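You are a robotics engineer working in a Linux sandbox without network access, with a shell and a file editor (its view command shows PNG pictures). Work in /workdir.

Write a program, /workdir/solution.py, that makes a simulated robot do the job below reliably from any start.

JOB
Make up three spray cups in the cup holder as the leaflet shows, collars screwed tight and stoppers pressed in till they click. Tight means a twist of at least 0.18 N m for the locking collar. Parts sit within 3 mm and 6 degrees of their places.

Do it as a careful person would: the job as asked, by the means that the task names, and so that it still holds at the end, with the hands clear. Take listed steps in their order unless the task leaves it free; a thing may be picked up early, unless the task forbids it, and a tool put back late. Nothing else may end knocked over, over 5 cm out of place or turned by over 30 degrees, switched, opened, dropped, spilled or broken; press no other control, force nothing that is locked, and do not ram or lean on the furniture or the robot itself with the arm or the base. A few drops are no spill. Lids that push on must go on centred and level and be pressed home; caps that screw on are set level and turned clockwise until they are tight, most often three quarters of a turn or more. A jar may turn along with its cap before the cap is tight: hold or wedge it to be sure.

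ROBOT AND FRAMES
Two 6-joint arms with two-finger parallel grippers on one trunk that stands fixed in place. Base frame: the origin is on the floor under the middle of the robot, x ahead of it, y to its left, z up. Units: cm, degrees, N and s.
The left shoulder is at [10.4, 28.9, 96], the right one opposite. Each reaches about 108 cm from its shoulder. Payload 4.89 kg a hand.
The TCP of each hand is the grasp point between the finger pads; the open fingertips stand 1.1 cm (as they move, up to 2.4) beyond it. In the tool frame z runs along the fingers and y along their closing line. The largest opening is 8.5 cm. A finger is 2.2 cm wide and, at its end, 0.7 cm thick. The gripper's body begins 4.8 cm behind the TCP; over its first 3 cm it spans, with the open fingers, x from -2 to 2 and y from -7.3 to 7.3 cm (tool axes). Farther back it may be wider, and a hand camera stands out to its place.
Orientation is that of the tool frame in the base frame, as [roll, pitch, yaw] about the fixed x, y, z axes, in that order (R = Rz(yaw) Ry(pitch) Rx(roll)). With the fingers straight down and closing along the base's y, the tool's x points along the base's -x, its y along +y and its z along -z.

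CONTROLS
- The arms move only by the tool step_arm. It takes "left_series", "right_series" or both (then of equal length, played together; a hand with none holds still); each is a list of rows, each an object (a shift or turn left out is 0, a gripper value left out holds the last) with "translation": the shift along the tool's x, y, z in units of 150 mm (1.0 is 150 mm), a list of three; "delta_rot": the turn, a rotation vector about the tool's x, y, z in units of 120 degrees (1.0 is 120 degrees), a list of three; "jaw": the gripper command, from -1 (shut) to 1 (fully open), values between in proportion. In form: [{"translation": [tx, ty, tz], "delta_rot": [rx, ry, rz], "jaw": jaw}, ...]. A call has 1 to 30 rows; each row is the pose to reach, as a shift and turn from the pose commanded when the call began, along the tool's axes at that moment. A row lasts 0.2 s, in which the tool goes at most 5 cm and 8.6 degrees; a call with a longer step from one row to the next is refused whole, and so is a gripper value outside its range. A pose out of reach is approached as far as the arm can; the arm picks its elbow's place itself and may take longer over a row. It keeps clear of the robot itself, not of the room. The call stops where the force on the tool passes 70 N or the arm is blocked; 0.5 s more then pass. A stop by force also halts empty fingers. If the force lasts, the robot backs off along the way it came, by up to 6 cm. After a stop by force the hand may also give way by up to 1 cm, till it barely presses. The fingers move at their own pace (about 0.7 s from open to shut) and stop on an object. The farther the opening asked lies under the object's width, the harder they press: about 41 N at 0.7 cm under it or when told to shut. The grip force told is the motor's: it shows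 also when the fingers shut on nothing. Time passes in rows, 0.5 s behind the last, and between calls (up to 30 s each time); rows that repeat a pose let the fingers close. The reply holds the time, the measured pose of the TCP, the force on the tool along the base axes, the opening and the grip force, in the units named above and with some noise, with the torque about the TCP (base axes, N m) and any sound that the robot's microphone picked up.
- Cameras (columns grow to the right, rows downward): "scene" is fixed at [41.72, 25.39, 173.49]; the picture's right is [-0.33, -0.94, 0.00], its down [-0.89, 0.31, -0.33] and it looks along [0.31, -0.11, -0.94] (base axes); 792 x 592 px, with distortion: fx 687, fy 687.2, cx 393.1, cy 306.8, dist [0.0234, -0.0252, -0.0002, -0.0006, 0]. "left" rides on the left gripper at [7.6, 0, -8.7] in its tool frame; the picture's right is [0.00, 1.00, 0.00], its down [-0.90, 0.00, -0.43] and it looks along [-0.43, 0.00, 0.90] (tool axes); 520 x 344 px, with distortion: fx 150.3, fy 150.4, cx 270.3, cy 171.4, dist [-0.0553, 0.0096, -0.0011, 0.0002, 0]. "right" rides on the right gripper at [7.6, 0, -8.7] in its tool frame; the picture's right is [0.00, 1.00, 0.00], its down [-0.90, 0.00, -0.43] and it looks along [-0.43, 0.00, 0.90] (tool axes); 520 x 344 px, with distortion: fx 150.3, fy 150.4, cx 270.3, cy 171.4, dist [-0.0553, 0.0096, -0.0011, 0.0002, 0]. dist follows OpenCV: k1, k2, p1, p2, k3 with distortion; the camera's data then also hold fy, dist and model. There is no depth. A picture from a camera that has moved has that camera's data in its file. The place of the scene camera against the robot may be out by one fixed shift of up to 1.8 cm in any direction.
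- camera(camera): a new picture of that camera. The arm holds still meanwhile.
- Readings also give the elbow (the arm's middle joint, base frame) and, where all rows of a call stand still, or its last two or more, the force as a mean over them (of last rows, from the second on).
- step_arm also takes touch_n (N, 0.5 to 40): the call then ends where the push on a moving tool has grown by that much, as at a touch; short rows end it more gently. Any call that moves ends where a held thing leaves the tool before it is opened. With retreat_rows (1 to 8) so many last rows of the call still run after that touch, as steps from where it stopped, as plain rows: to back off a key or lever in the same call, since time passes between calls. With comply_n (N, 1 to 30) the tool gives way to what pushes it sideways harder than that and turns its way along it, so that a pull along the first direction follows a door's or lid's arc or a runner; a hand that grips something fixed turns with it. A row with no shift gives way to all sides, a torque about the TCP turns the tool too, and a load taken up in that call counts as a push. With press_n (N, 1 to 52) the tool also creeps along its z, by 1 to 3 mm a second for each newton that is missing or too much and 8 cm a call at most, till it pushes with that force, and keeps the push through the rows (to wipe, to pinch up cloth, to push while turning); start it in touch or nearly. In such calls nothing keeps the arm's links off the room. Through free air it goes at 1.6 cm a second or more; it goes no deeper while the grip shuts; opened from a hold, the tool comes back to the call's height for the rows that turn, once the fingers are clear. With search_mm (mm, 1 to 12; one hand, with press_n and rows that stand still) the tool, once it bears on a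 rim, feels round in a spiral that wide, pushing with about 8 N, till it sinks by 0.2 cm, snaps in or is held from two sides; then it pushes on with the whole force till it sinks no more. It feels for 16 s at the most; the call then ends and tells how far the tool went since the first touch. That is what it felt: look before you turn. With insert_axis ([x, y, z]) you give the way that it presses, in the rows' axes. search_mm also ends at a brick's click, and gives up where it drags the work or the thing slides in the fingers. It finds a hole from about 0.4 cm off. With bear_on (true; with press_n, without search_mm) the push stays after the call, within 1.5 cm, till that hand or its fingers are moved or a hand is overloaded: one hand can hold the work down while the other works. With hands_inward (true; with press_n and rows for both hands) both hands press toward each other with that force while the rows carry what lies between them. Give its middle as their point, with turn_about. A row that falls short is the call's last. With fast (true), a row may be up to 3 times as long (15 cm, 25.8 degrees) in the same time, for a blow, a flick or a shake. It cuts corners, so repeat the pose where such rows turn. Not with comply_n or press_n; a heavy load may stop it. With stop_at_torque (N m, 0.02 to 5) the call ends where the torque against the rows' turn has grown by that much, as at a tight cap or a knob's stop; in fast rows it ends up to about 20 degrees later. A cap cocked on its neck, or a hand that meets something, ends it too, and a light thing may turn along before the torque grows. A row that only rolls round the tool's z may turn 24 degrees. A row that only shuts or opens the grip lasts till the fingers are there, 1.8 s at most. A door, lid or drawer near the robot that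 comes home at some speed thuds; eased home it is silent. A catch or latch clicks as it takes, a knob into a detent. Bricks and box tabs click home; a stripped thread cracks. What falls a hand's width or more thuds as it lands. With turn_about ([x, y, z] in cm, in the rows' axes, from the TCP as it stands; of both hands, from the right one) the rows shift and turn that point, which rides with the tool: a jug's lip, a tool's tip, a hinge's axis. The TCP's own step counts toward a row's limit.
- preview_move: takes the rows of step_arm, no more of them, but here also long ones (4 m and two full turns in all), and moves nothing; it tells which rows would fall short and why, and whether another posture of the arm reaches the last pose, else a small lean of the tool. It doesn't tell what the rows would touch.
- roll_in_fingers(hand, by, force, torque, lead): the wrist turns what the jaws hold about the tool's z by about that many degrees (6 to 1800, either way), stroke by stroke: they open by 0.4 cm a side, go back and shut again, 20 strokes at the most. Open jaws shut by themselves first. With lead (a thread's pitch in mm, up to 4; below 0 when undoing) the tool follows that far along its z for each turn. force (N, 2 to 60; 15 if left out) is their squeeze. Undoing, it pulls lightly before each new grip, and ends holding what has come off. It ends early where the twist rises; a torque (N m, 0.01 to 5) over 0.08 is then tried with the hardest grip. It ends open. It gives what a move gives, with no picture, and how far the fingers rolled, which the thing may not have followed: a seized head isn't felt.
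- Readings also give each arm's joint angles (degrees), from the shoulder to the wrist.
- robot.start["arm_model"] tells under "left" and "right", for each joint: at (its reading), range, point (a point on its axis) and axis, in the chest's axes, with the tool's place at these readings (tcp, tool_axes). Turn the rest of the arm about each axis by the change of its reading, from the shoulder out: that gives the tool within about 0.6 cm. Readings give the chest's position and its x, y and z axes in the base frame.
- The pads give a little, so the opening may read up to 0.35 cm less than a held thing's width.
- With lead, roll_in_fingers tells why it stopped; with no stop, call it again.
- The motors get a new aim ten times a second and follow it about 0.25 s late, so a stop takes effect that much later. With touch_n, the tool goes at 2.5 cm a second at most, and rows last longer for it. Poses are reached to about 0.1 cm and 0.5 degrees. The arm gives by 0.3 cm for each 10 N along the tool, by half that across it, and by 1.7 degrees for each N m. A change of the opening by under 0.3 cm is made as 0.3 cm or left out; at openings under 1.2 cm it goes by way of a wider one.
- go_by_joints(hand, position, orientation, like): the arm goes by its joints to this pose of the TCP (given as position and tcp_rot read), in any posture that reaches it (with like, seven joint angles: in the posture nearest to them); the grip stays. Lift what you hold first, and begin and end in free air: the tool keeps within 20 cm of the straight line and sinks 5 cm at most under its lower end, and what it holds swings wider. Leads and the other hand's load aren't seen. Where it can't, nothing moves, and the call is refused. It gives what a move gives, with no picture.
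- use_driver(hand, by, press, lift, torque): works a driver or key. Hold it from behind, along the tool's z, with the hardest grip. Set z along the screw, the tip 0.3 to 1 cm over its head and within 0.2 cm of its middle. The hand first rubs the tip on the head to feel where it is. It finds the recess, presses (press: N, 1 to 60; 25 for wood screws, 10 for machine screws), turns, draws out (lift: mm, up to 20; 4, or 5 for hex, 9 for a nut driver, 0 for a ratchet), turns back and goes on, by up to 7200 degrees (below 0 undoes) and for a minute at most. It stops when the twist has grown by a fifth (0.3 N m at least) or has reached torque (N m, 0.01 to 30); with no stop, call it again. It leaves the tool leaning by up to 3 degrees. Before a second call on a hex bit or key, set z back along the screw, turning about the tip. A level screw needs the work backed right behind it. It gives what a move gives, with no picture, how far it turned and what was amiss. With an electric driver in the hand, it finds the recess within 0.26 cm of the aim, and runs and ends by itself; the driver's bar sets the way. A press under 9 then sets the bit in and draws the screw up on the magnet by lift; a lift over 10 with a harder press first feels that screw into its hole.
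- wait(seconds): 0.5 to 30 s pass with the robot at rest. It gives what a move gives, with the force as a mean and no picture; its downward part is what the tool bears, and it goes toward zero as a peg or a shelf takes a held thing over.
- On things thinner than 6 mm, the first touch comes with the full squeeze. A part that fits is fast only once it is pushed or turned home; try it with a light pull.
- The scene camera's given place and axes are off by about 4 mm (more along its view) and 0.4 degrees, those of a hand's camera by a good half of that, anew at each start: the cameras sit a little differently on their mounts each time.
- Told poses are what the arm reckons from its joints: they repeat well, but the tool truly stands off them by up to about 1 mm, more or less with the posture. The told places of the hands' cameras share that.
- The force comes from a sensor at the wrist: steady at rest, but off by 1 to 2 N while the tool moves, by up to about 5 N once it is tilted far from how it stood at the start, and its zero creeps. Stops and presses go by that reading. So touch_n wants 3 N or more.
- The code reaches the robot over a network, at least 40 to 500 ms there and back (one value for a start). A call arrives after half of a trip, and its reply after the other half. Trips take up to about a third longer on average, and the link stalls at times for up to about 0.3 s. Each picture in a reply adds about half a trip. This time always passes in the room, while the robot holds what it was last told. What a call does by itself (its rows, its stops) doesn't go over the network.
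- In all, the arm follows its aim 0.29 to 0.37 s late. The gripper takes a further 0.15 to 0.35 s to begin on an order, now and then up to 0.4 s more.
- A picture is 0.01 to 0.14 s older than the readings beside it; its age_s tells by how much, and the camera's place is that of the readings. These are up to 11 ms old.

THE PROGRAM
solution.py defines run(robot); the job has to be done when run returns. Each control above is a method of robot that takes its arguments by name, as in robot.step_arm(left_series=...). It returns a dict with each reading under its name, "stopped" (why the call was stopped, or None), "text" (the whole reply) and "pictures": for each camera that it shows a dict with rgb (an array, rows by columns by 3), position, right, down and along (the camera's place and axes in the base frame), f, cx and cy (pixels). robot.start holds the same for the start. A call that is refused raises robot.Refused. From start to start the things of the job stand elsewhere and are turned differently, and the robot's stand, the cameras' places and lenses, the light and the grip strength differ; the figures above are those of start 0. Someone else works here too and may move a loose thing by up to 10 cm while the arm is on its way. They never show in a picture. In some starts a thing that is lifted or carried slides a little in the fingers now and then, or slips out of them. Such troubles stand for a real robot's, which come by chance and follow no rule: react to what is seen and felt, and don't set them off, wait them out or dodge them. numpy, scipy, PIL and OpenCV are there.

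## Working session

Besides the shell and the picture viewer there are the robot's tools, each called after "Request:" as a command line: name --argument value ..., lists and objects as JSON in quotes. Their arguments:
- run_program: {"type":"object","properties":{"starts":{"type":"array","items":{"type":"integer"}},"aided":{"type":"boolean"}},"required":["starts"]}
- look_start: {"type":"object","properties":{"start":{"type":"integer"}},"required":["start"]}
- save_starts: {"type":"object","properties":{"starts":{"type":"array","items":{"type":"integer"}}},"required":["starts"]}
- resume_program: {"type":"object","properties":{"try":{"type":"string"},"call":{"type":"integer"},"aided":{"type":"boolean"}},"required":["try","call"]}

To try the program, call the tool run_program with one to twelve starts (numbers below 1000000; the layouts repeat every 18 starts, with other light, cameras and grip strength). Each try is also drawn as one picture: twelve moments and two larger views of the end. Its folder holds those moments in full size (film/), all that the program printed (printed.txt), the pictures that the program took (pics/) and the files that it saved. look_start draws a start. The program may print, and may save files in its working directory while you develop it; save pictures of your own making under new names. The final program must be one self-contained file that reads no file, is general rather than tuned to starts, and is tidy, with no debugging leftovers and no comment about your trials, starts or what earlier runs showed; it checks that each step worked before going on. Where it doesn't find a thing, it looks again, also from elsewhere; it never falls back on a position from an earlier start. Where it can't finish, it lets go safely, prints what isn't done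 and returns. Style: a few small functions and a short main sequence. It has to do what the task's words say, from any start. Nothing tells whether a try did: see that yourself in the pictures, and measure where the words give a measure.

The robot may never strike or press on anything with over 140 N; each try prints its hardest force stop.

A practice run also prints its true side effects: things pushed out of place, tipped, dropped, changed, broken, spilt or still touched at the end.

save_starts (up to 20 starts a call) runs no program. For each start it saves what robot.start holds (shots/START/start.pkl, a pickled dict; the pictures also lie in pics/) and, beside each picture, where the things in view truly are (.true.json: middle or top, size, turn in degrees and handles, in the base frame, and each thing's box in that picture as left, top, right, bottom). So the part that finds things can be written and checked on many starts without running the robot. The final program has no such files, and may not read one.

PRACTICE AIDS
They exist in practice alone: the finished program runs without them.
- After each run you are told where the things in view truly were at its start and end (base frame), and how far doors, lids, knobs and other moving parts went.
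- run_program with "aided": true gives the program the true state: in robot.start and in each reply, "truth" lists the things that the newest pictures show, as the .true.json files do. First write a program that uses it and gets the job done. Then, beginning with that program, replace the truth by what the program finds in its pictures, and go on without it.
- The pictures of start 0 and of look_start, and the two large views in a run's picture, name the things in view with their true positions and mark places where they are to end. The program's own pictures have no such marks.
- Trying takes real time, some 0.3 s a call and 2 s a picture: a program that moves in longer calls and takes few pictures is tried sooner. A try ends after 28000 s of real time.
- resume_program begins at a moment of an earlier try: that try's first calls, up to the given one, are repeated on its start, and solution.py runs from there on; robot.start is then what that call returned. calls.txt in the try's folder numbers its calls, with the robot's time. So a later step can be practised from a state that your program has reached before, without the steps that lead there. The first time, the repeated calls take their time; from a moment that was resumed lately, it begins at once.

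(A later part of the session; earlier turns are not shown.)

Request:
resume_program --try "008_start0" --call 48 --aided true

```text
start 0: the program ran to its end; ended at 157 s after 37 calls; force stops 0; side effects: cp cup2 is still touched; cp lid2 is still touched; cp collar2 is still touched; picture: runs/012_start0/film.png
truly, at the start (base frame, cm): outer cup middle [74.8, 45.2, 78.8], turned -90.0 degrees; cup liner middle [83.2, 45.1, 78.6], turned -90.0 degrees; strainer lid middle [72.7, -10.7, 77.0], turned -90.0 degrees; outer cup middle [71.1, 37.5, 78.8], turned 26.0 degrees; cup liner middle [83.2, 37.0, 78.6], turned -90.0 degrees; strainer lid middle [72.7, -19.5, 77.0], turned -90.0 degrees; outer cup middle [73.5, 25.3, 78.8], turned 21.0 degrees; cup liner middle [85.8, 26.6, 78.6], turned 65.0 degrees; strainer lid middle [69.5, -28.7, 77.0], turned -21.0 degrees; locking collar middle [81.3, -10.7, 76.0], turned -90.0 degrees; spout stopper middle [88.0, -8.7, 76.1], turned 167.0 degrees; locking collar middle [81.3, -19.5, 76.0], turned -90.0 degrees; spout stopper middle [88.3, -19.5, 76.4], turned -90.0 degrees; locking collar middle [79.4, -27.9, 76.0], turned 180.0 degrees; spout stopper middle [88.3, -28.3, 76.4], turned -90.0 degrees; cup board middle [79.0, 37.1, 74.6], turned -90.0 degrees
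truly, at the end (base frame, cm): outer cup middle [74.8, 45.2, 78.8], turned -90.0 degrees; cup liner middle [83.2, 45.1, 78.6], turned -90.0 degrees; strainer lid middle [72.7, -10.7, 77.0], turned -90.0 degrees; outer cup middle [82.9, 0.0, 78.7], turned -112.0 degrees; cup liner middle [82.9, 0.1, 79.0], turned 103.0 degrees; strainer lid middle [82.7, -0.1, 83.6], turned -51.0 degrees; outer cup middle [73.5, 25.3, 78.8], turned 21.0 degrees; cup liner middle [85.8, 26.6, 78.6], turned 65.0 degrees; strainer lid middle [69.5, -28.7, 77.0], turned -21.0 degrees; locking collar middle [81.3, -10.7, 76.0], turned -90.0 degrees; spout stopper middle [88.0, -8.5, 76.1], turned 117.0 degrees; locking collar middle [82.7, -0.2, 82.4], turned 16.0 degrees; spout stopper middle [88.3, -19.5, 76.4], turned -90.0 degrees; locking collar middle [79.4, -27.9, 76.0], turned -180.0 degrees; spout stopper middle [88.3, -28.3, 76.4], turned -90.0 degrees; cup holder middle [82.9, 9.0, 75.7], turned -90.0 degrees
]
tips t 107.1 z 85.24 yaw -119.7 F [-7.6, -6.3, 49.2] Mz -0.02 cup 30.0 1 col -64.0 82.4 rel 94.0  []
tips t 109.2 z 85.3 yaw -150.0 F [-9.1, -5.7, 50.0] Mz -0.01 cup 30.0 0 col -95.0 82.4 rel 125.0  []
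tips t 111.1 z 85.1 yaw -179.9 F [-7.7, -3.8, 51.1] Mz 0.03 cup 30.0 0 col -124.0 82.3 rel 154.0  []
tips t 113.1 z 84.59 yaw 150.3 F [-4.2, -2.6, 39.6] Mz 0.02 cup 30.0 0 col -154.0 82.3 rel 184.0  []
tips t 115.2 z 85.19 yaw 120.2 F [-7.3, -4.4, 57.1] Mz 0.0 cup 30.0 0 col 176.0 82.3 rel 214.0  []
tips t 117.4 z 85.07 yaw 90.1 F [-5.9, -3.5, 47.8] Mz 0.02 cup 30.0 0 col 146.0 82.3 rel 244.0  []
tips t 118.7 z 85.08 yaw 60.3 F [-6.1, -4.3, 49.4] Mz 0.06 cup 30.0 0 col 116.0 82.2 rel 274.0  []
 t 118.7 [83.01, 0.22, 85.08] [179.7, -0.6, 60.3] F [-6.1, -4.3, 49.4] M [-0.02, 0.42, 0.06] open 4.65 15.6 []
off t 124.2 z 84.38 yaw -5.0 F [-0.7, -1.2, 6.3] Mz -0.01 cup -112.0 7 col 47.0 82.5 rel 201.0  []
held t 134.1 [81.32, 0.47, 79.9] [-179.9, 57.9, 170.1] F [-0.6, 1.6, 0.5] M [-0.09, 0.06, -0.08] open 4.71 40.2 []
both t 137.9 z 85.1 yaw -5.2 F [-1.0, 2.6, 21.7] Mz -0.01 cup -112.0 4 col 48.0 82.4 rel 200.0  []
held t 139.5 z 85.1 yaw -6.0 F [-1.0, 2.2, 21.7] Mz 0.07 cup -112.0 4 col 47.0 82.4 rel 201.0  []
held t 140.8 z 85.1 yaw -7.5 F [-0.4, 2.5, 21.8] Mz 0.1 cup -112.0 4 col 46.0 82.4 rel 202.0  []
held t 142.1 z 85.1 yaw -9.2 F [-0.1, 3.0, 21.6] Mz 0.11 cup -112.0 4 col 44.0 82.4 rel 204.0  []
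held t 143.4 z 85.1 yaw -10.6 F [-0.1, 2.5, 22.5] Mz 0.08 cup -112.0 4 col 43.0 82.4 rel 205.0  []
held t 144.8 z 85.1 yaw -12.0 F [0.4, 2.9, 22.0] Mz 0.1 cup -112.0 4 col 41.0 82.4 rel 207.0  []
held t 146.1 z 85.1 yaw -13.6 F [0.9, 2.2, 21.5] Mz 0.1 cup -112.0 4 col 40.0 82.4 rel 208.0  []
held t 147.4 z 85.1 yaw -16.6 F [2.1, 3.1, 22.5] Mz 0.11 cup -112.0 4 col 37.0 82.4 rel 211.0  []
held t 148.7 z 85.1 yaw -19.6 F [2.1, 3.2, 22.6] Mz 0.12 cup -112.0 4 col 34.0 82.4 rel 214.0  []
held t 150.0 z 85.1 yaw -22.4 F [4.4, 3.2, 21.9] Mz 0.12 cup -112.0 4 col 31.0 82.4 rel 217.0  []
held t 151.4 z 85.1 yaw -25.5 F [4.9, 3.5, 21.8] Mz 0.14 cup -112.0 4 col 28.0 82.4 rel 220.0  []
held t 152.7 z 85.1 yaw -28.5 F [4.9, 3.2, 22.0] Mz 0.12 cup -112.0 4 col 25.0 82.4 rel 223.0  []
held t 154.0 z 85.11 yaw -31.5 F [3.9, 3.6, 21.7] Mz 0.12 cup -112.0 4 col 22.0 82.4 rel 226.0  []
held t 155.3 z 85.11 yaw -34.7 F [4.7, 3.4, 21.0] Mz 0.12 cup -112.0 4 col 19.0 82.4 rel 229.0  []
held t 156.6 z 85.11 yaw -37.6 F [4.5, 3.1, 21.2] Mz 0.12 cup -112.0 4 col 16.0 82.4 rel 232.0  []
```

```bash
cd /workdir; head -12 runs/012*/printed.txt | cut -c1-200
```

```text
a t 94.1 z 83.9 yaw 50.4 F [-0.2, 0.5, 13.3] Mz 0.04 cup 19.0 0 col 140.0 82.3 rel 239.0  []
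 t 99.7 [82.94, 0.16, 85.4] [-179.8, 0.1, -89.6] F [2.9, -0.6, 5.3] M [0.08, -0.05, -0.03] open 4.23 1.4 []
tips t 100.9 [82.95, 0.16, 85.41] [-179.8, 0.1, -89.4] F [0.8, -1.1, 1.3] M [0.12, 0.09, 0.02] open 4.21 0.1 ["stopped in row 3 (right hand): the force on the tool changed by as much as was asked; the
press t 104.0 [83.02, 0.14, 85.35] [-179.6, 0.2, -90.0] F [-5.5, -5.4, 50.7] M [-0.14, 0.61, 0.02] open 4.07 11.5 []
tips t 107.1 z 85.24 yaw -119.7 F [-7.6, -6.3, 49.2] Mz -0.02 cup 30.0 1 col -64.0 82.4 rel 94.0  []
tips t 109.2 z 85.3 yaw -150.0 F [-9.1, -5.7, 50.0] Mz -0.01 cup 30.0 0 col -95.0 82.4 rel 125.0  []
tips t 111.1 z 85.1 yaw -179.9 F [-7.7, -3.8, 51.1] Mz 0.03 cup 30.0 0 col -124.0 82.3 rel 154.0  []
tips t 113.1 z 84.59 yaw 150.3 F [-4.2, -2.6, 39.6] Mz 0.02 cup 30.0 0 col -154.0 82.3 rel 184.0  []
tips t 115.2 z 85.19 yaw 120.2 F [-7.3, -4.4, 57.1] Mz 0.0 cup 30.0 0 col 176.0 82.3 rel 214.0  []
tips t 117.4 z 85.07 yaw 90.1 F [-5.9, -3.5, 47.8] Mz 0.02 cup 30.0 0 col 146.0 82.3 rel 244.0  []
tips t 118.7 z 85.08 yaw 60.3 F [-6.1, -4.3, 49.4] Mz 0.06 cup 30.0 0 col 116.0 82.2 rel 274.0  []
 t 118.7 [83.01, 0.22, 85.08] [179.7, -0.6, 60.3] F [-6.1, -4.3, 49.4] M [-0.02, 0.42, 0.06] open 4.65 15.6 []
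```

```bash
cd /workdir; mkdir -p src; cat > src/a_arm.py <<'E'
"""Makes up three lined spray cups in the holder: cups, liners, lids, collars, stoppers.

Lengths are in cm, angles in degrees, forces in N; poses are in the robot's base frame.
"""
import cv2
import numpy as np
from scipy import ndimage
from scipy.spatial.transform import Rotation

UP = np.array([0.0, 0.0, 1.0])
DOWN = np.diag([-1.0, 1.0, -1.0])
BENCH = 74.0


class Trouble(Exception):
    """A step did not work."""


def unit(v):
    return v / np.maximum(np.linalg.norm(v, axis=-1, keepdims=True), 1e-9)


def turn(vector):
    """The rotation matrix of a rotation vector in degrees."""
    return Rotation.from_rotvec(vector, degrees=True).as_matrix()


def angle(a, b):
    return np.degrees(np.arccos(np.clip(np.sum(a * b, -1), -1, 1)))


def heading(degrees):
    a = np.radians(degrees)
    return np.stack([np.cos(a), np.sin(a), 0 * a], -1)


def frame(axis):
    """Axes (as columns) whose third is the given one."""
    x = unit(np.cross([0.0, 1.0, 0.0] if abs(axis[1]) < 0.9 else UP, axis))
    return np.stack([x, np.cross(axis, x), axis], 1)


def tip_length(opening):
    """How far the fingertips stand beyond the TCP."""
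    return 5.7 * np.sqrt(1 - ((opening / 2 - 0.57) / 5.7) ** 2) - 3.26


# ---------------------------------------------------------------- the arms

class Arm:
    """One arm: its kinematics and its moves."""

    def __init__(self, robot, name, readings):
        self.robot, self.name, self.readings = robot, name, readings
        self.side = 1 if name == "left" else -1
        self.base = np.add(robot.start["arm_model"][name]["point"][0], readings["chest position"])
        self.mount = np.zeros(6)

    def read(self, what):
        return np.array(self.readings[f"{self.name}_{what}"])

    @property
    def pose(self):
        return self.read("position"), Rotation.from_euler("xyz", self.read("tcp_rot"), degrees=True).as_matrix()

    @property
    def opening(self):
        return float(self.read("opening"))

    def wrist(self, position, along):
        """The forearm's end and the direction of the link after it, for tool places and directions."""
        centre = position - 24.2 * along - self.base
        radius = np.maximum(np.hypot(centre[..., 0], centre[..., 1]), 14)
        plane = np.degrees(np.arctan2(centre[..., 1], centre[..., 0]) + self.side * np.arcsin(13.35 / radius))
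        normal = heading(plane + 90)
        link = unit(np.cross(along, normal))
        return self.base + centre - 10 * link + self.side * 13.35 * normal, link

    def stretch(self, position, along):
        return np.linalg.norm(self.wrist(position, along)[0] - self.base, axis=-1)

    def roll(self, position, axes):
        """The angle of the last joint, counted about the tool's z."""
        link = self.wrist(position, axes[..., 2])[1]
        return np.degrees(np.arctan2(np.sum(axes[..., 1] * link, -1), -np.sum(axes[..., 0] * link, -1)))

    def axes_at(self, position, along, roll):
        link = self.wrist(position, along)[1]
        return np.stack([-link, np.cross(link, along), along], -1) @ turn([0, 0, roll])

    def path(self, start, end, pace):
        """Poses on a straight line, with the last joint kept inside its range."""
        rolls = self.roll(*start), self.roll(*end)
        tilt = angle(start[1][:, 2], end[1][:, 2])
        swing = np.hypot(rolls[1] - rolls[0], tilt)
        count = int(max(np.linalg.norm(end[0] - start[0]) / pace, swing / 7.5, 0)) + 1
        while True:
            poses = [start]
            for s in np.arange(1, count + 1) / count:
                position = start[0] + s * (end[0] - start[0])
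                along = unit(start[1][:, 2] + s * (end[1][:, 2] - start[1][:, 2]))
                poses.append((position, self.axes_at(position, along, rolls[0] + s * (rolls[1] - rolls[0]))))
            axes = Rotation.from_matrix([pose[1] for pose in poses])
            if np.degrees((axes[:-1].inv() * axes[1:]).magnitude()).max() < 8.2:
                return poses[1:]
            count += 1

    def step(self, rows, **options):
        self.readings.update(self.robot.step_arm(**{f"{self.name}_series": rows}, **options))
        return self.readings["stopped"]

    def move(self, *waypoints, opening=None, pace=4.7, **options):
        """Goes through the poses; returns why it stopped early, if it did."""
        poses = [self.pose]
        for position, axes in waypoints:
            poses += self.path(poses[-1], (np.asarray(position, float), axes), pace)
        jaw = {} if opening is None else {"jaw": min(opening / 4.25 - 1, 1.0)}
        while len(poses) > 1:
            (origin, start), rows = poses[0], []
            for position, axes in poses[1:31]:
                rotation = Rotation.from_matrix(start.T @ axes).as_rotvec(degrees=True)
                if np.linalg.norm(rotation) > 170:
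                    break
                rows.append({"translation": ((position - origin) @ start / 15).tolist(),
                             "delta_rot": (rotation / 120).tolist(), **jaw})
            if self.step(rows, **options):
                return self.readings["stopped"]
            poses = poses[len(rows):]

    def shift(self, offset, **options):
        position, axes = self.pose
        return self.move((position + offset, axes), **options)

    def grip(self, opening):
        self.step([{"jaw": min(opening / 4.25 - 1, 1.0)}])

    def spin(self, degrees, pace=23, **options):
        count = int(np.ceil(abs(degrees) / pace))
        return self.step([{"delta_rot": [0, 0, degrees * (i + 1) / count / 120]} for i in range(count)], **options)
E
cat > dev/wrap.py <<'E'


# ---- dev wrapper
import pickle as _pk, time as _time, traceback as _tb
class _Proxy:
    def __init__(s,robot):
        s.r=robot; s.start=robot.start; s.Refused=robot.Refused; s.log=open('log.txt','w'); s.shots=[]; s.last=dict(robot.start); s.n=0; s.truth=robot.start.get('truth'); s.t0=_time.time(); s.tag=''
    def note(s,*a): print('#',*a,file=s.log,flush=True)
    def __getattr__(s,name):
        def f(**k):
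            r=getattr(s.r,name)(**k); s.n+=1
            s.last.update({a:b for a,b in r.items() if a!='pictures'})
            if r.get('truth'): s.truth=r['truth']
            l=s.last
            if name=='camera':
                pic=dict(r['pictures'][k['camera']]); pic['rgb']=cv2.imencode('.png',pic['rgb'])[1]
                s.shots.append(dict({a:b for a,b in l.items() if a not in('pictures','text','arm_model')},pic=pic,cam=k['camera'],n=s.n,tag=s.tag))
                print(s.n,'camera',k['camera'],'shot',len(s.shots)-1,file=s.log,flush=True)
            else:
                hs=[h for h in('left','right') if h+'_series' in k or k.get('hand')==h] or ['left','right']
                extra=[x[:110] for x in r['text'].split('\n') if not x.startswith(('left_','right_','chest','clock','left j','right j'))]
                for h in hs:
                    print(s.n,f"t{l['clock']} r{_time.time()-s.t0:.0f}",h[0].upper(),len(k.get(h+'_series',[])),{a:(np.round(b,2).tolist() if a=='insert_axis' else b) for a,b in k.items() if 'series' not in a} or '',l[h+'_position'],l[h+'_tcp_rot'],'F',l[h+'_contact_force'],'M',l[h+'_moment'],'o',l[h+'_opening'],l[h+'_finger_force'],*extra,file=s.log,flush=True)
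            return r
        return f
_run=run
def run(robot):
    global PROXY
    PROXY=_Proxy(robot)
    try: _run(PROXY)
    finally:
        _pk.dump(PROXY.shots,open('shots.pkl','wb')); _pk.dump({a:b for a,b in robot.start.items() if a!='pictures'},open('start.pkl','wb'))
def tnear(name,xy):
    return min([t for t in PROXY.truth if t['name']==name],key=lambda t:np.hypot(t['centre'][0]-xy[0],t['centre'][1]-xy[1]))
def trel(H,a,tag=''):
    c=tnear('outer cup',H); k=tnear('locking collar',H); l=PROXY.last; h=a.name
    print(tag,'t',l['clock'],'z',l[h+'_position'][2],'yaw',l[h+'_tcp_rot'][2],'F',l[h+'_contact_force'],'Mz',l[h+'_moment'][2],'o',l[h+'_opening'],'cup',c['yaw'],c['tilt'],'col',k['yaw'],k['centre'][2],'rel',(c['yaw']-k['yaw'])%360,(l['stopped'] or '')[:70])
E
cat > dev/e5.py <<'E'
def run(robot):
    rd=dict(robot.start)
    if 'arm_model' not in robot.start: robot.start['arm_model']={'left':{'point':[[6,42,0]]},'right':{'point':[[6,-42,0]]}}
    L,a=Arm(robot,'left',rd),Arm(robot,'right',rd); H=[82.9,0.2]
    print(a.roll(*a.pose),rd['right_joint angles'],L.roll(*L.pose),rd['left_joint angles'])
    def at(z,roll): 
        p=np.array([*H,z]); return p,a.axes_at(p,-UP,roll)
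    a.spin(220,press_n=15); trel(H,a,'a')
    a.grip(6.8); a.shift(2.5*UP); a.spin(-310); a.move(at(86,-160),opening=4.1)
    a.move(at(84,-160),pace=.4,touch_n=4)
    a.step([{}]*5,press_n=50)
    for i in range(5):
        a.spin(110 if i==0 else 30,pace=15,press_n=50); trel(H,a,'tips')
    a.shift(4*UP); a.grip(7); a.spin(-230); a.move(at(86,-165)); trel(H,a,'off')
    R=turn([0,0,-10])@turn([0,-58,0])@DOWN; t=R[:,2]; P=np.array([*H,78.7])+heading(-10)*.3-2.2*t
    L.move(([66,15,95],R),(P-5*t,R),opening=6.2); L.move((P,R),pace=1,touch_n=8); L.grip(0)
    a.move(at(84,-165),pace=1,touch_n=8); a.grip(0); trel(H,a,'both')
    for i in range(12):
        a.step([{'delta_rot':[0,0,(1.5 if i<6 else 3)/120]}]*3); trel(H,a,'held')
E
cat src/a_arm.py dev/e5.py dev/wrap.py > solution.py
```

```text
(no output)
```

Request:
resume_program --try "008_start0" --call 48 --aided true

```text
start 0: the program ran to its end; ended at 152 s after 33 calls; force stops 1, the hardest at 70 N; side effects: cp cup2 is still touched; cp collar2 is still touched; picture: runs/013_start0/film.png
truly, at the start (base frame, cm): outer cup middle [74.8, 45.2, 78.8], turned -90.0 degrees; cup liner middle [83.2, 45.1, 78.6], turned -90.0 degrees; strainer lid middle [72.7, -10.7, 77.0], turned -90.0 degrees; outer cup middle [71.1, 37.5, 78.8], turned 26.0 degrees; cup liner middle [83.2, 37.0, 78.6], turned -90.0 degrees; strainer lid middle [72.7, -19.5, 77.0], turned -90.0 degrees; outer cup middle [73.5, 25.3, 78.8], turned 21.0 degrees; cup liner middle [85.8, 26.6, 78.6], turned 65.0 degrees; strainer lid middle [69.5, -28.7, 77.0], turned -21.0 degrees; locking collar middle [81.3, -10.7, 76.0], turned -90.0 degrees; spout stopper middle [88.0, -8.7, 76.1], turned 167.0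 degrees; locking collar middle [81.3, -19.5, 76.0], turned -90.0 degrees; spout stopper middle [88.3, -19.5, 76.4], turned -90.0 degrees; locking collar middle [79.4, -27.9, 76.0], turned 180.0 degrees; spout stopper middle [88.3, -28.3, 76.4], turned -90.0 degrees; cup board middle [79.0, 37.1, 74.6], turned -90.0 degrees
truly, at the end (base frame, cm): outer cup middle [74.8, 45.2, 78.8], turned -90.0 degrees; cup liner middle [83.2, 45.1, 78.6], turned -90.0 degrees; strainer lid middle [72.7, -10.7, 77.0], turned -90.0 degrees; outer cup middle [82.9, 0.2, 78.6], turned -58.0 degrees; cup liner middle [82.8, 0.2, 78.9], turned -176.0 degrees; strainer lid middle [82.8, 0.2, 83.4], turned 175.0 degrees; outer cup middle [73.5, 25.3, 78.8], turned 21.0 degrees; cup liner middle [85.8, 26.6, 78.6], turned 65.0 degrees; strainer lid middle [69.5, -28.7, 77.0], turned -21.0 degrees; locking collar middle [81.3, -10.7, 76.0], turned -90.0 degrees; spout stopper middle [88.0, -8.5, 76.1], turned 117.0 degrees; locking collar middle [82.9, 0.2, 82.2], turned -99.0 degrees; spout stopper middle [88.3, -19.5, 76.4], turned -90.0 degrees; locking collar middle [79.4, -27.9, 76.0], turned -180.0 degrees; spout stopper middle [88.3, -28.3, 76.4], turned -90.0 degrees; cup holder middle [82.9, 9.0, 75.7], turned -90.0 degrees
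-69.88379509376202 [19.9, 63.5, 0.0, 36.3, 99.9, 89.7, -69.9] 12.101095509696284 [-12.2, 7.7, 0.0, 103.1, 110.8, 90.0, -12.1]
a t 94.1 z 83.9 yaw 50.4 F [-0.2, 0.5, 13.3] Mz 0.04 o 5.8 cup 19.0 0 col 140.0 82.3 rel 239.0 
tips t 110.2 z 85.08 yaw -110.1 F [-5.0, -2.7, 47.7] Mz -0.01 o 4.23 cup 19.0 0 col 30.0 82.2 rel 349.0 
tips t 111.8 z 85.19 yaw -139.9 F [0.1, -0.7, 4.9] Mz -0.02 o 3.89 cup 19.0 0 col 1.0 82.2 rel 18.0 stopped in row 2 (right hand): the force on the tool passed its limit 
tips t 113.7 z 84.85 yaw -169.8 F [-4.7, -2.9, 21.4] Mz 0.04 o 5.13 cup -2.0 0 col -29.0 82.2 rel 27.0 
tips t 115.4 z 85.11 yaw 160.6 F [-6.0, -5.7, 46.1] Mz 0.22 o 3.96 cup -27.0 0 col -57.0 82.2 rel 30.0 
tips t 118.0 z 85.09 yaw 130.3 F [-6.2, -7.9, 48.9] Mz 0.01 o 4.16 cup -55.0 0 col -86.0 82.2 rel 31.0 
off t 124.1 z 85.97 yaw 5.0 F [0.2, -0.2, 0.7] Mz 0.02 o 6.99 cup -55.0 0 col -86.0 82.2 rel 31.0 
both t 135.8 z 84.06 yaw 5.0 F [0.5, -0.1, 2.2] Mz 0.05 o 5.8 cup -55.0 0 col -86.0 82.2 rel 31.0 
held t 137.1 z 84.05 yaw 4.0 F [-0.4, -1.0, 3.8] Mz 0.3 o 5.8 cup -55.0 0 col -87.0 82.2 rel 32.0 
held t 138.4 z 84.05 yaw 2.6 F [-1.5, 0.4, 4.0] Mz 0.33 o 5.8 cup -55.0 0 col -88.0 82.2 rel 33.0 
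held t 139.8 z 84.05 yaw 1.2 F [-0.7, -0.6, 2.8] Mz 0.43 o 5.8 cup -55.0 0 col -90.0 82.2 rel 35.0 
held t 141.1 z 84.05 yaw -0.2 F [-0.8, -1.4, 3.2] Mz 0.51 o 5.8 cup -56.0 0 col -91.0 82.2 rel 35.0 
held t 142.4 z 84.05 yaw -1.7 F [-0.1, -0.8, 3.4] Mz 0.52 o 5.8 cup -56.0 0 col -92.0 82.2 rel 36.0 
held t 143.7 z 84.05 yaw -2.9 F [-1.3, -0.1, 3.4] Mz 0.65 o 5.8 cup -56.0 0 col -94.0 82.2 rel 38.0 
held t 145.0 z 84.05 yaw -5.7 F [0.2, -0.8, 3.1] Mz 0.8 o 5.8 cup -56.0 0 col -96.0 82.2 rel 40.0 
held t 146.4 z 84.05 yaw -8.9 F [0.1, -0.2, 0.4] Mz 0.69 o 5.8 cup -56.0 0 col -96.0 82.2 rel 40.0 
held t 147.7 z 84.05 yaw -12.3 F [-0.3, 0.5, 0.3] Mz 0.57 o 5.75 cup -56.0 0 col -96.0 82.2 rel 40.0 
held t 149.0 z 84.05 yaw -15.4 F [0.5, -0.5, 0.4] Mz 0.43 o 5.73 cup -56.0 0 col -96.0 82.2 rel 40.0 
held t 150.3 z 84.05 yaw -17.9 F [0.1, -0.8, 1.5] Mz 0.68 o 5.68 cup -56.0 0 col -97.0 82.2 rel 41.0 
held t 151.7 z 84.05 yaw -20.9 F [-0.7, -0.5, 0.6] Mz 0.68 o 5.68 cup -58.0 0 col -99.0 82.2 rel 41.0
```

```bash
cd /workdir; head -5 runs/013*/printed.txt | cut -c1-200; head -22 runs/013*/log.txt | cut -c1-220
```

```text
-69.88379509376202 [19.9, 63.5, 0.0, 36.3, 99.9, 89.7, -69.9] 12.101095509696284 [-12.2, 7.7, 0.0, 103.1, 110.8, 90.0, -12.1]
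a t 94.1 z 83.9 yaw 50.4 F [-0.2, 0.5, 13.3] Mz 0.04 o 5.8 cup 19.0 0 col 140.0 82.3 rel 239.0 
tips t 110.2 z 85.08 yaw -110.1 F [-5.0, -2.7, 47.7] Mz -0.01 o 4.23 cup 19.0 0 col 30.0 82.2 rel 349.0 
tips t 111.8 z 85.19 yaw -139.9 F [0.1, -0.7, 4.9] Mz -0.02 o 3.89 cup 19.0 0 col 1.0 82.2 rel 18.0 stopped in row 2 (right hand): the force on the tool passed its limit 
tips t 113.7 z 84.85 yaw -169.8 F [-4.7, -2.9, 21.4] Mz 0.04 o 5.13 cup -2.0 0 col -29.0 82.2 rel 27.0 
1 t94.1 r5 R 10 {'press_n': 15} [82.99, 0.2, 83.9] [-179.9, -0.4, 50.4] F [-0.2, 0.5, 13.3] M [0.0, -0.01, 0.04] o 5.8 40.0
2 t95.9 r8 R 1  [82.97, 0.21, 83.82] [-179.9, -0.3, 50.3] F [0.5, 0.1, 0.2] M [-0.02, 0.08, 0.01] o 6.81 0.0
3 t96.8 r8 R 1  [82.95, 0.2, 85.51] [-179.9, -0.3, 50.3] F [0.0, 0.1, 0.1] M [-0.01, -0.01, 0.0] o 6.81 0.1
4 t100.3 r10 R 14  [82.92, 0.21, 85.6] [-179.8, 0.2, 0.1] F [0.1, -0.3, 0.1] M [0.04, 0.01, 0.0] o 6.81 0.0
5 t101.8 r11 R 1  [82.91, 0.23, 85.95] [180.0, -0.3, 0.1] F [0.2, -0.4, 0.3] M [0.03, 0.03, -0.01] o 4.07 0.1
6 t103.3 r12 R 5 {'touch_n': 4} [82.91, 0.2, 85.27] [180.0, -0.3, 0.1] F [0.3, -0.3, 1.6] M [0.03, 0.09, 0.01] o 4.07 0.2 stopped in row 4 (right hand): the force on the tool changed by as much as was asked; the commande
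7 t106.5 r19 R 5 {'press_n': 50} [82.95, 0.19, 85.22] [-179.9, -0.8, 0.0] F [-5.9, -3.4, 46.1] M [-0.14, 0.43, 0.03] o 4.0 11.5
8 t110.2 r25 R 8 {'press_n': 50} [83.01, 0.29, 85.08] [-179.7, 0.7, -110.1] F [-5.0, -2.7, 47.7] M [0.0, 0.54, -0.01] o 4.23 11.6
9 t111.8 r28 R 2 {'press_n': 50} [83.12, 0.25, 85.19] [179.9, 0.6, -139.9] F [0.1, -0.7, 4.9] M [0.1, 0.0, -0.02] o 3.89 0.1 stops so far: 1, the hardest at 70 N stopped in row 2 (right hand): the force on the tool passe
10 t113.7 r32 R 2 {'press_n': 50} [83.19, 0.24, 84.85] [179.9, 0.6, -169.8] F [-4.7, -2.9, 21.4] M [-0.06, 0.11, 0.04] o 5.13 5.8 stops so far: 1, the hardest at 70 N
11 t115.4 r36 R 2 {'press_n': 50} [83.19, 0.15, 85.11] [179.9, 0.9, 160.6] F [-6.0, -5.7, 46.1] M [-0.51, 0.48, 0.22] o 3.96 10.3 stops so far: 1, the hardest at 70 N
12 t118.0 r41 R 2 {'press_n': 50} [83.17, 0.07, 85.09] [179.6, 0.3, 130.3] F [-6.2, -7.9, 48.9] M [-0.46, 0.76, 0.01] o 4.16 12.2 stops so far: 1, the hardest at 70 N
13 t119.2 r43 R 1  [83.19, 0.28, 86.24] [179.4, -0.1, 130.3] F [0.7, -0.3, -0.6] M [0.04, 0.09, -0.02] o 4.12 0.1 stops so far: 1, the hardest at 70 N stopped in row 1 (right hand): the held thing left the tool; the comm
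14 t120.5 r44 R 1  [83.16, 0.28, 86.25] [179.3, -0.1, 130.3] F [0.4, -0.3, -0.2] M [0.05, 0.07, -0.01] o 6.99 0.1 stops so far: 1, the hardest at 70 N
15 t123.2 r46 R 10  [83.18, 0.3, 86.28] [-179.3, -0.5, 0.4] F [-0.1, -0.5, 1.0] M [0.06, 0.01, 0.0] o 6.99 0.1 stops so far: 1, the hardest at 70 N
16 t124.1 r46 R 1  [82.87, 0.15, 85.97] [179.8, -0.1, 5.0] F [0.2, -0.2, 0.7] M [0.04, 0.04, 0.02] o 6.99 0.1 stops so far: 1, the hardest at 70 N
17 t127.5 r48 L 13  [77.12, 1.21, 82.53] [-179.9, 58.1, 170.3] F [-1.1, 1.8, 0.8] M [-0.09, 0.08, -0.08] o 6.23 0.0 stops so far: 1, the hardest at 70 N
18 t130.2 r49 L 6 {'touch_n': 8} [81.45, 0.51, 79.86] [-179.9, 58.0, 169.8] F [-0.7, 1.7, 0.7] M [-0.1, 0.1, -0.09] o 6.23 0.0 stops so far: 1, the hardest at 70 N
19 t132.1 r51 L 1  [81.44, 0.51, 79.88] [-179.9, 58.0, 169.8] F [-0.9, 1.9, 0.8] M [-0.11, 0.08, -0.11] o 4.76 40.8 stops so far: 1, the hardest at 70 N
20 t133.7 r53 R 2 {'touch_n': 8} [82.86, 0.16, 84.01] [179.8, -0.1, 5.0] F [0.4, -0.6, 0.5] M [0.08, 0.08, 0.01] o 6.99 0.1 stops so far: 1, the hardest at 70 N
21 t135.8 r57 R 1  [82.85, 0.2, 84.06] [-180.0, 0.0, 5.0] F [0.5, -0.1, 2.2] M [0.08, -0.07, 0.05] o 5.8 40.5 stops so far: 1, the hardest at 70 N
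22 t137.1 r60 R 3  [82.85, 0.19, 84.05] [-180.0, 0.0, 4.0] F [-0.4, -1.0, 3.8] M [0.01, 0.14, 0.3] o 5.8 40.7 stops so far: 1, the hardest at 70 N
```

```bash
cd /workdir; tail -1 runs/013*/calls.txt; cat > dev/e6.py <<'E'
def run(robot):
    rd=dict(robot.start)
    if 'arm_model' not in robot.start: robot.start['arm_model']={'left':{'point':[[6,42,0]]},'right':{'point':[[6,-42,0]]}}
    L,a=Arm(robot,'left',rd),Arm(robot,'right',rd); H=[82.9,0.2]
    a.grip(7); a.shift(7*UP); L.grip(6.2); L.shift(-6*L.pose[1][:,2]); L.move(([60,35,98],DOWN))
    s=tnear('spout stopper',[88.3,-19.5])['centre']
    a.move(([*s[:2],90],DOWN),([*s[:2],79.1],DOWN),opening=3); a.grip(0); a.shift(13*UP)
    l=tnear('strainer lid',H); H=l['centre'][:2]; print(l)
    a.move(([*H,92],DOWN),([*H,89.6],DOWN)); robot.camera(camera='right')
    for i in range(12):
        a.shift(-.15*UP); s=tnear('spout stopper',H); print(a.read('position'),a.read('contact_force'),s['centre'],s['tilt'],[x for x in rd['text'].split('\n') if not x.startswith(('left','right','chest','clock','stops'))])
        if a.read('contact_force')[2]>25: break
    a.grip(3); a.shift(3*UP); robot.camera(camera='right'); a.grip(0); a.shift(-4*UP,pace=.5,touch_n=4); print(a.read('position'),tnear('spout stopper',H)['centre'])
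    for i in range(5):
        a.shift(-.25*UP); s=tnear('spout stopper',H); print(a.read('position'),a.read('contact_force'),s['centre'],s['tilt'],[x for x in rd['text'].split('\n') if not x.startswith(('left','right','chest','clock','stops'))])
        if a.read('contact_force')[2]>35: break
    a.shift(4*UP); a.shift(4*UP)
E
cat src/a_arm.py dev/e6.py dev/wrap.py > solution.py
```

```text
81 151.7 s step_arm
```

Request:
resume_program --try "013_start0" --call 73 --aided true

```text
start 0: the program ran to its end; ended at 184 s after 35 calls; force stops 1, the hardest at 70 N; side effects: none; picture: runs/014_start0/film.png
truly, at the start (base frame, cm): outer cup middle [74.8, 45.2, 78.8], turned -90.0 degrees; cup liner middle [83.2, 45.1, 78.6], turned -90.0 degrees; strainer lid middle [72.7, -10.7, 77.0], turned -90.0 degrees; outer cup middle [71.1, 37.5, 78.8], turned 26.0 degrees; cup liner middle [83.2, 37.0, 78.6], turned -90.0 degrees; strainer lid middle [72.7, -19.5, 77.0], turned -90.0 degrees; outer cup middle [73.5, 25.3, 78.8], turned 21.0 degrees; cup liner middle [85.8, 26.6, 78.6], turned 65.0 degrees; strainer lid middle [69.5, -28.7, 77.0], turned -21.0 degrees; locking collar middle [81.3, -10.7, 76.0], turned -90.0 degrees; spout stopper middle [88.0, -8.7, 76.1], turned 167.0 degrees; locking collar middle [81.3, -19.5, 76.0], turned -90.0 degrees; spout stopper middle [88.3, -19.5, 76.4], turned -90.0 degrees; locking collar middle [79.4, -27.9, 76.0], turned 180.0 degrees; spout stopper middle [88.3, -28.3, 76.4], turned -90.0 degrees; cup board middle [79.0, 37.1, 74.6], turned -90.0 degrees
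truly, at the end (base frame, cm): outer cup middle [74.8, 45.2, 78.8], turned -90.0 degrees; cup liner middle [83.2, 45.1, 78.6], turned -90.0 degrees; strainer lid middle [72.7, -10.7, 77.0], turned -90.0 degrees; outer cup middle [83.0, 0.3, 78.6], turned -55.0 degrees; cup liner middle [82.9, 0.2, 78.9], turned -171.0 degrees; strainer lid middle [82.9, 0.2, 83.4], turned -179.0 degrees; outer cup middle [73.5, 25.3, 78.8], turned 21.0 degrees; cup liner middle [85.8, 26.6, 78.6], turned 65.0 degrees; strainer lid middle [69.5, -28.7, 77.0], turned -21.0 degrees; locking collar middle [81.3, -10.7, 76.0], turned -90.0 degrees; spout stopper middle [88.0, -8.5, 76.1], turned 117.0 degrees; locking collar middle [83.0, 0.3, 82.2], turned -90.0 degrees; spout stopper middle [83.0, 0.2, 85.7], turned -90.0 degrees; locking collar middle [79.4, -27.9, 76.0], turned -180.0 degrees; spout stopper middle [88.3, -28.3, 76.4], turned -90.0 degrees; cup holder middle [82.9, 9.0, 75.7], turned -90.0 degrees
{'name': 'strainer lid', 'centre': [82.9, 0.2, 83.4], 'size': [5.0, 5.0, 3.6], 'yaw': -180.0, 'tilt': 0, 'foot_top_z': [81.6, 85.2]}
[82.95  0.18 89.32] [ 0.2 -0.3  0. ] [83.0, 0.2, 86.7] 0 []
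[82.96  0.18 89.23] [ 0.1 -0.3  0.3] [83.0, 0.2, 86.6] 0 []
[82.94  0.17 88.99] [ 0.4 -0.6  0.4] [83.0, 0.2, 86.4] 0 []
[82.96  0.17 88.9 ] [-0.3 -1.1  0.9] [83.0, 0.2, 86.3] 0 []
[82.93  0.18 88.73] [-0.7 -0.8  0.4] [83.0, 0.2, 86.1] 0 []
[82.93  0.17 88.6 ] [-0.2 -0.6  0.5] [83.0, 0.2, 85.9] 0 []
[82.93  0.19 88.46] [-0.1 -0.9  0.4] [83.0, 0.2, 85.8] 0 []
[82.89  0.18 88.37] [-0.5 -1.   2.8] [82.9, 0.2, 85.7] 0 []
[82.88  0.18 88.36] [-0.7 -0.9  4.4] [82.9, 0.2, 85.7] 0 []
[82.89  0.18 88.35] [-1.2 -1.2  8. ] [82.9, 0.2, 85.7] 0 []
[82.89  0.19 88.35] [-1.  -1.   9.3] [82.9, 0.2, 85.7] 0 []
[82.9   0.19 88.35] [-1.  -1.4 11.5] [83.0, 0.2, 85.7] 0 []
[82.93  0.24 89.35] [82.9, 0.2, 85.7]
[82.93  0.25 89.33] [-0.6 -0.9  5.9] [83.0, 0.2, 85.7] 0 []
[82.94  0.26 89.32] [-1.  -1.1  9.2] [83.0, 0.2, 85.7] 0 []
[82.95  0.26 89.31] [-1.4 -1.3 12.4] [83.0, 0.2, 85.7] 0 []
[82.95  0.22 89.29] [-1.5 -0.7 17.7] [83.0, 0.2, 85.7] 0 []
[82.97  0.26 89.28] [-2.5 -1.7 21.1] [83.0, 0.2, 85.7] 1 []
```

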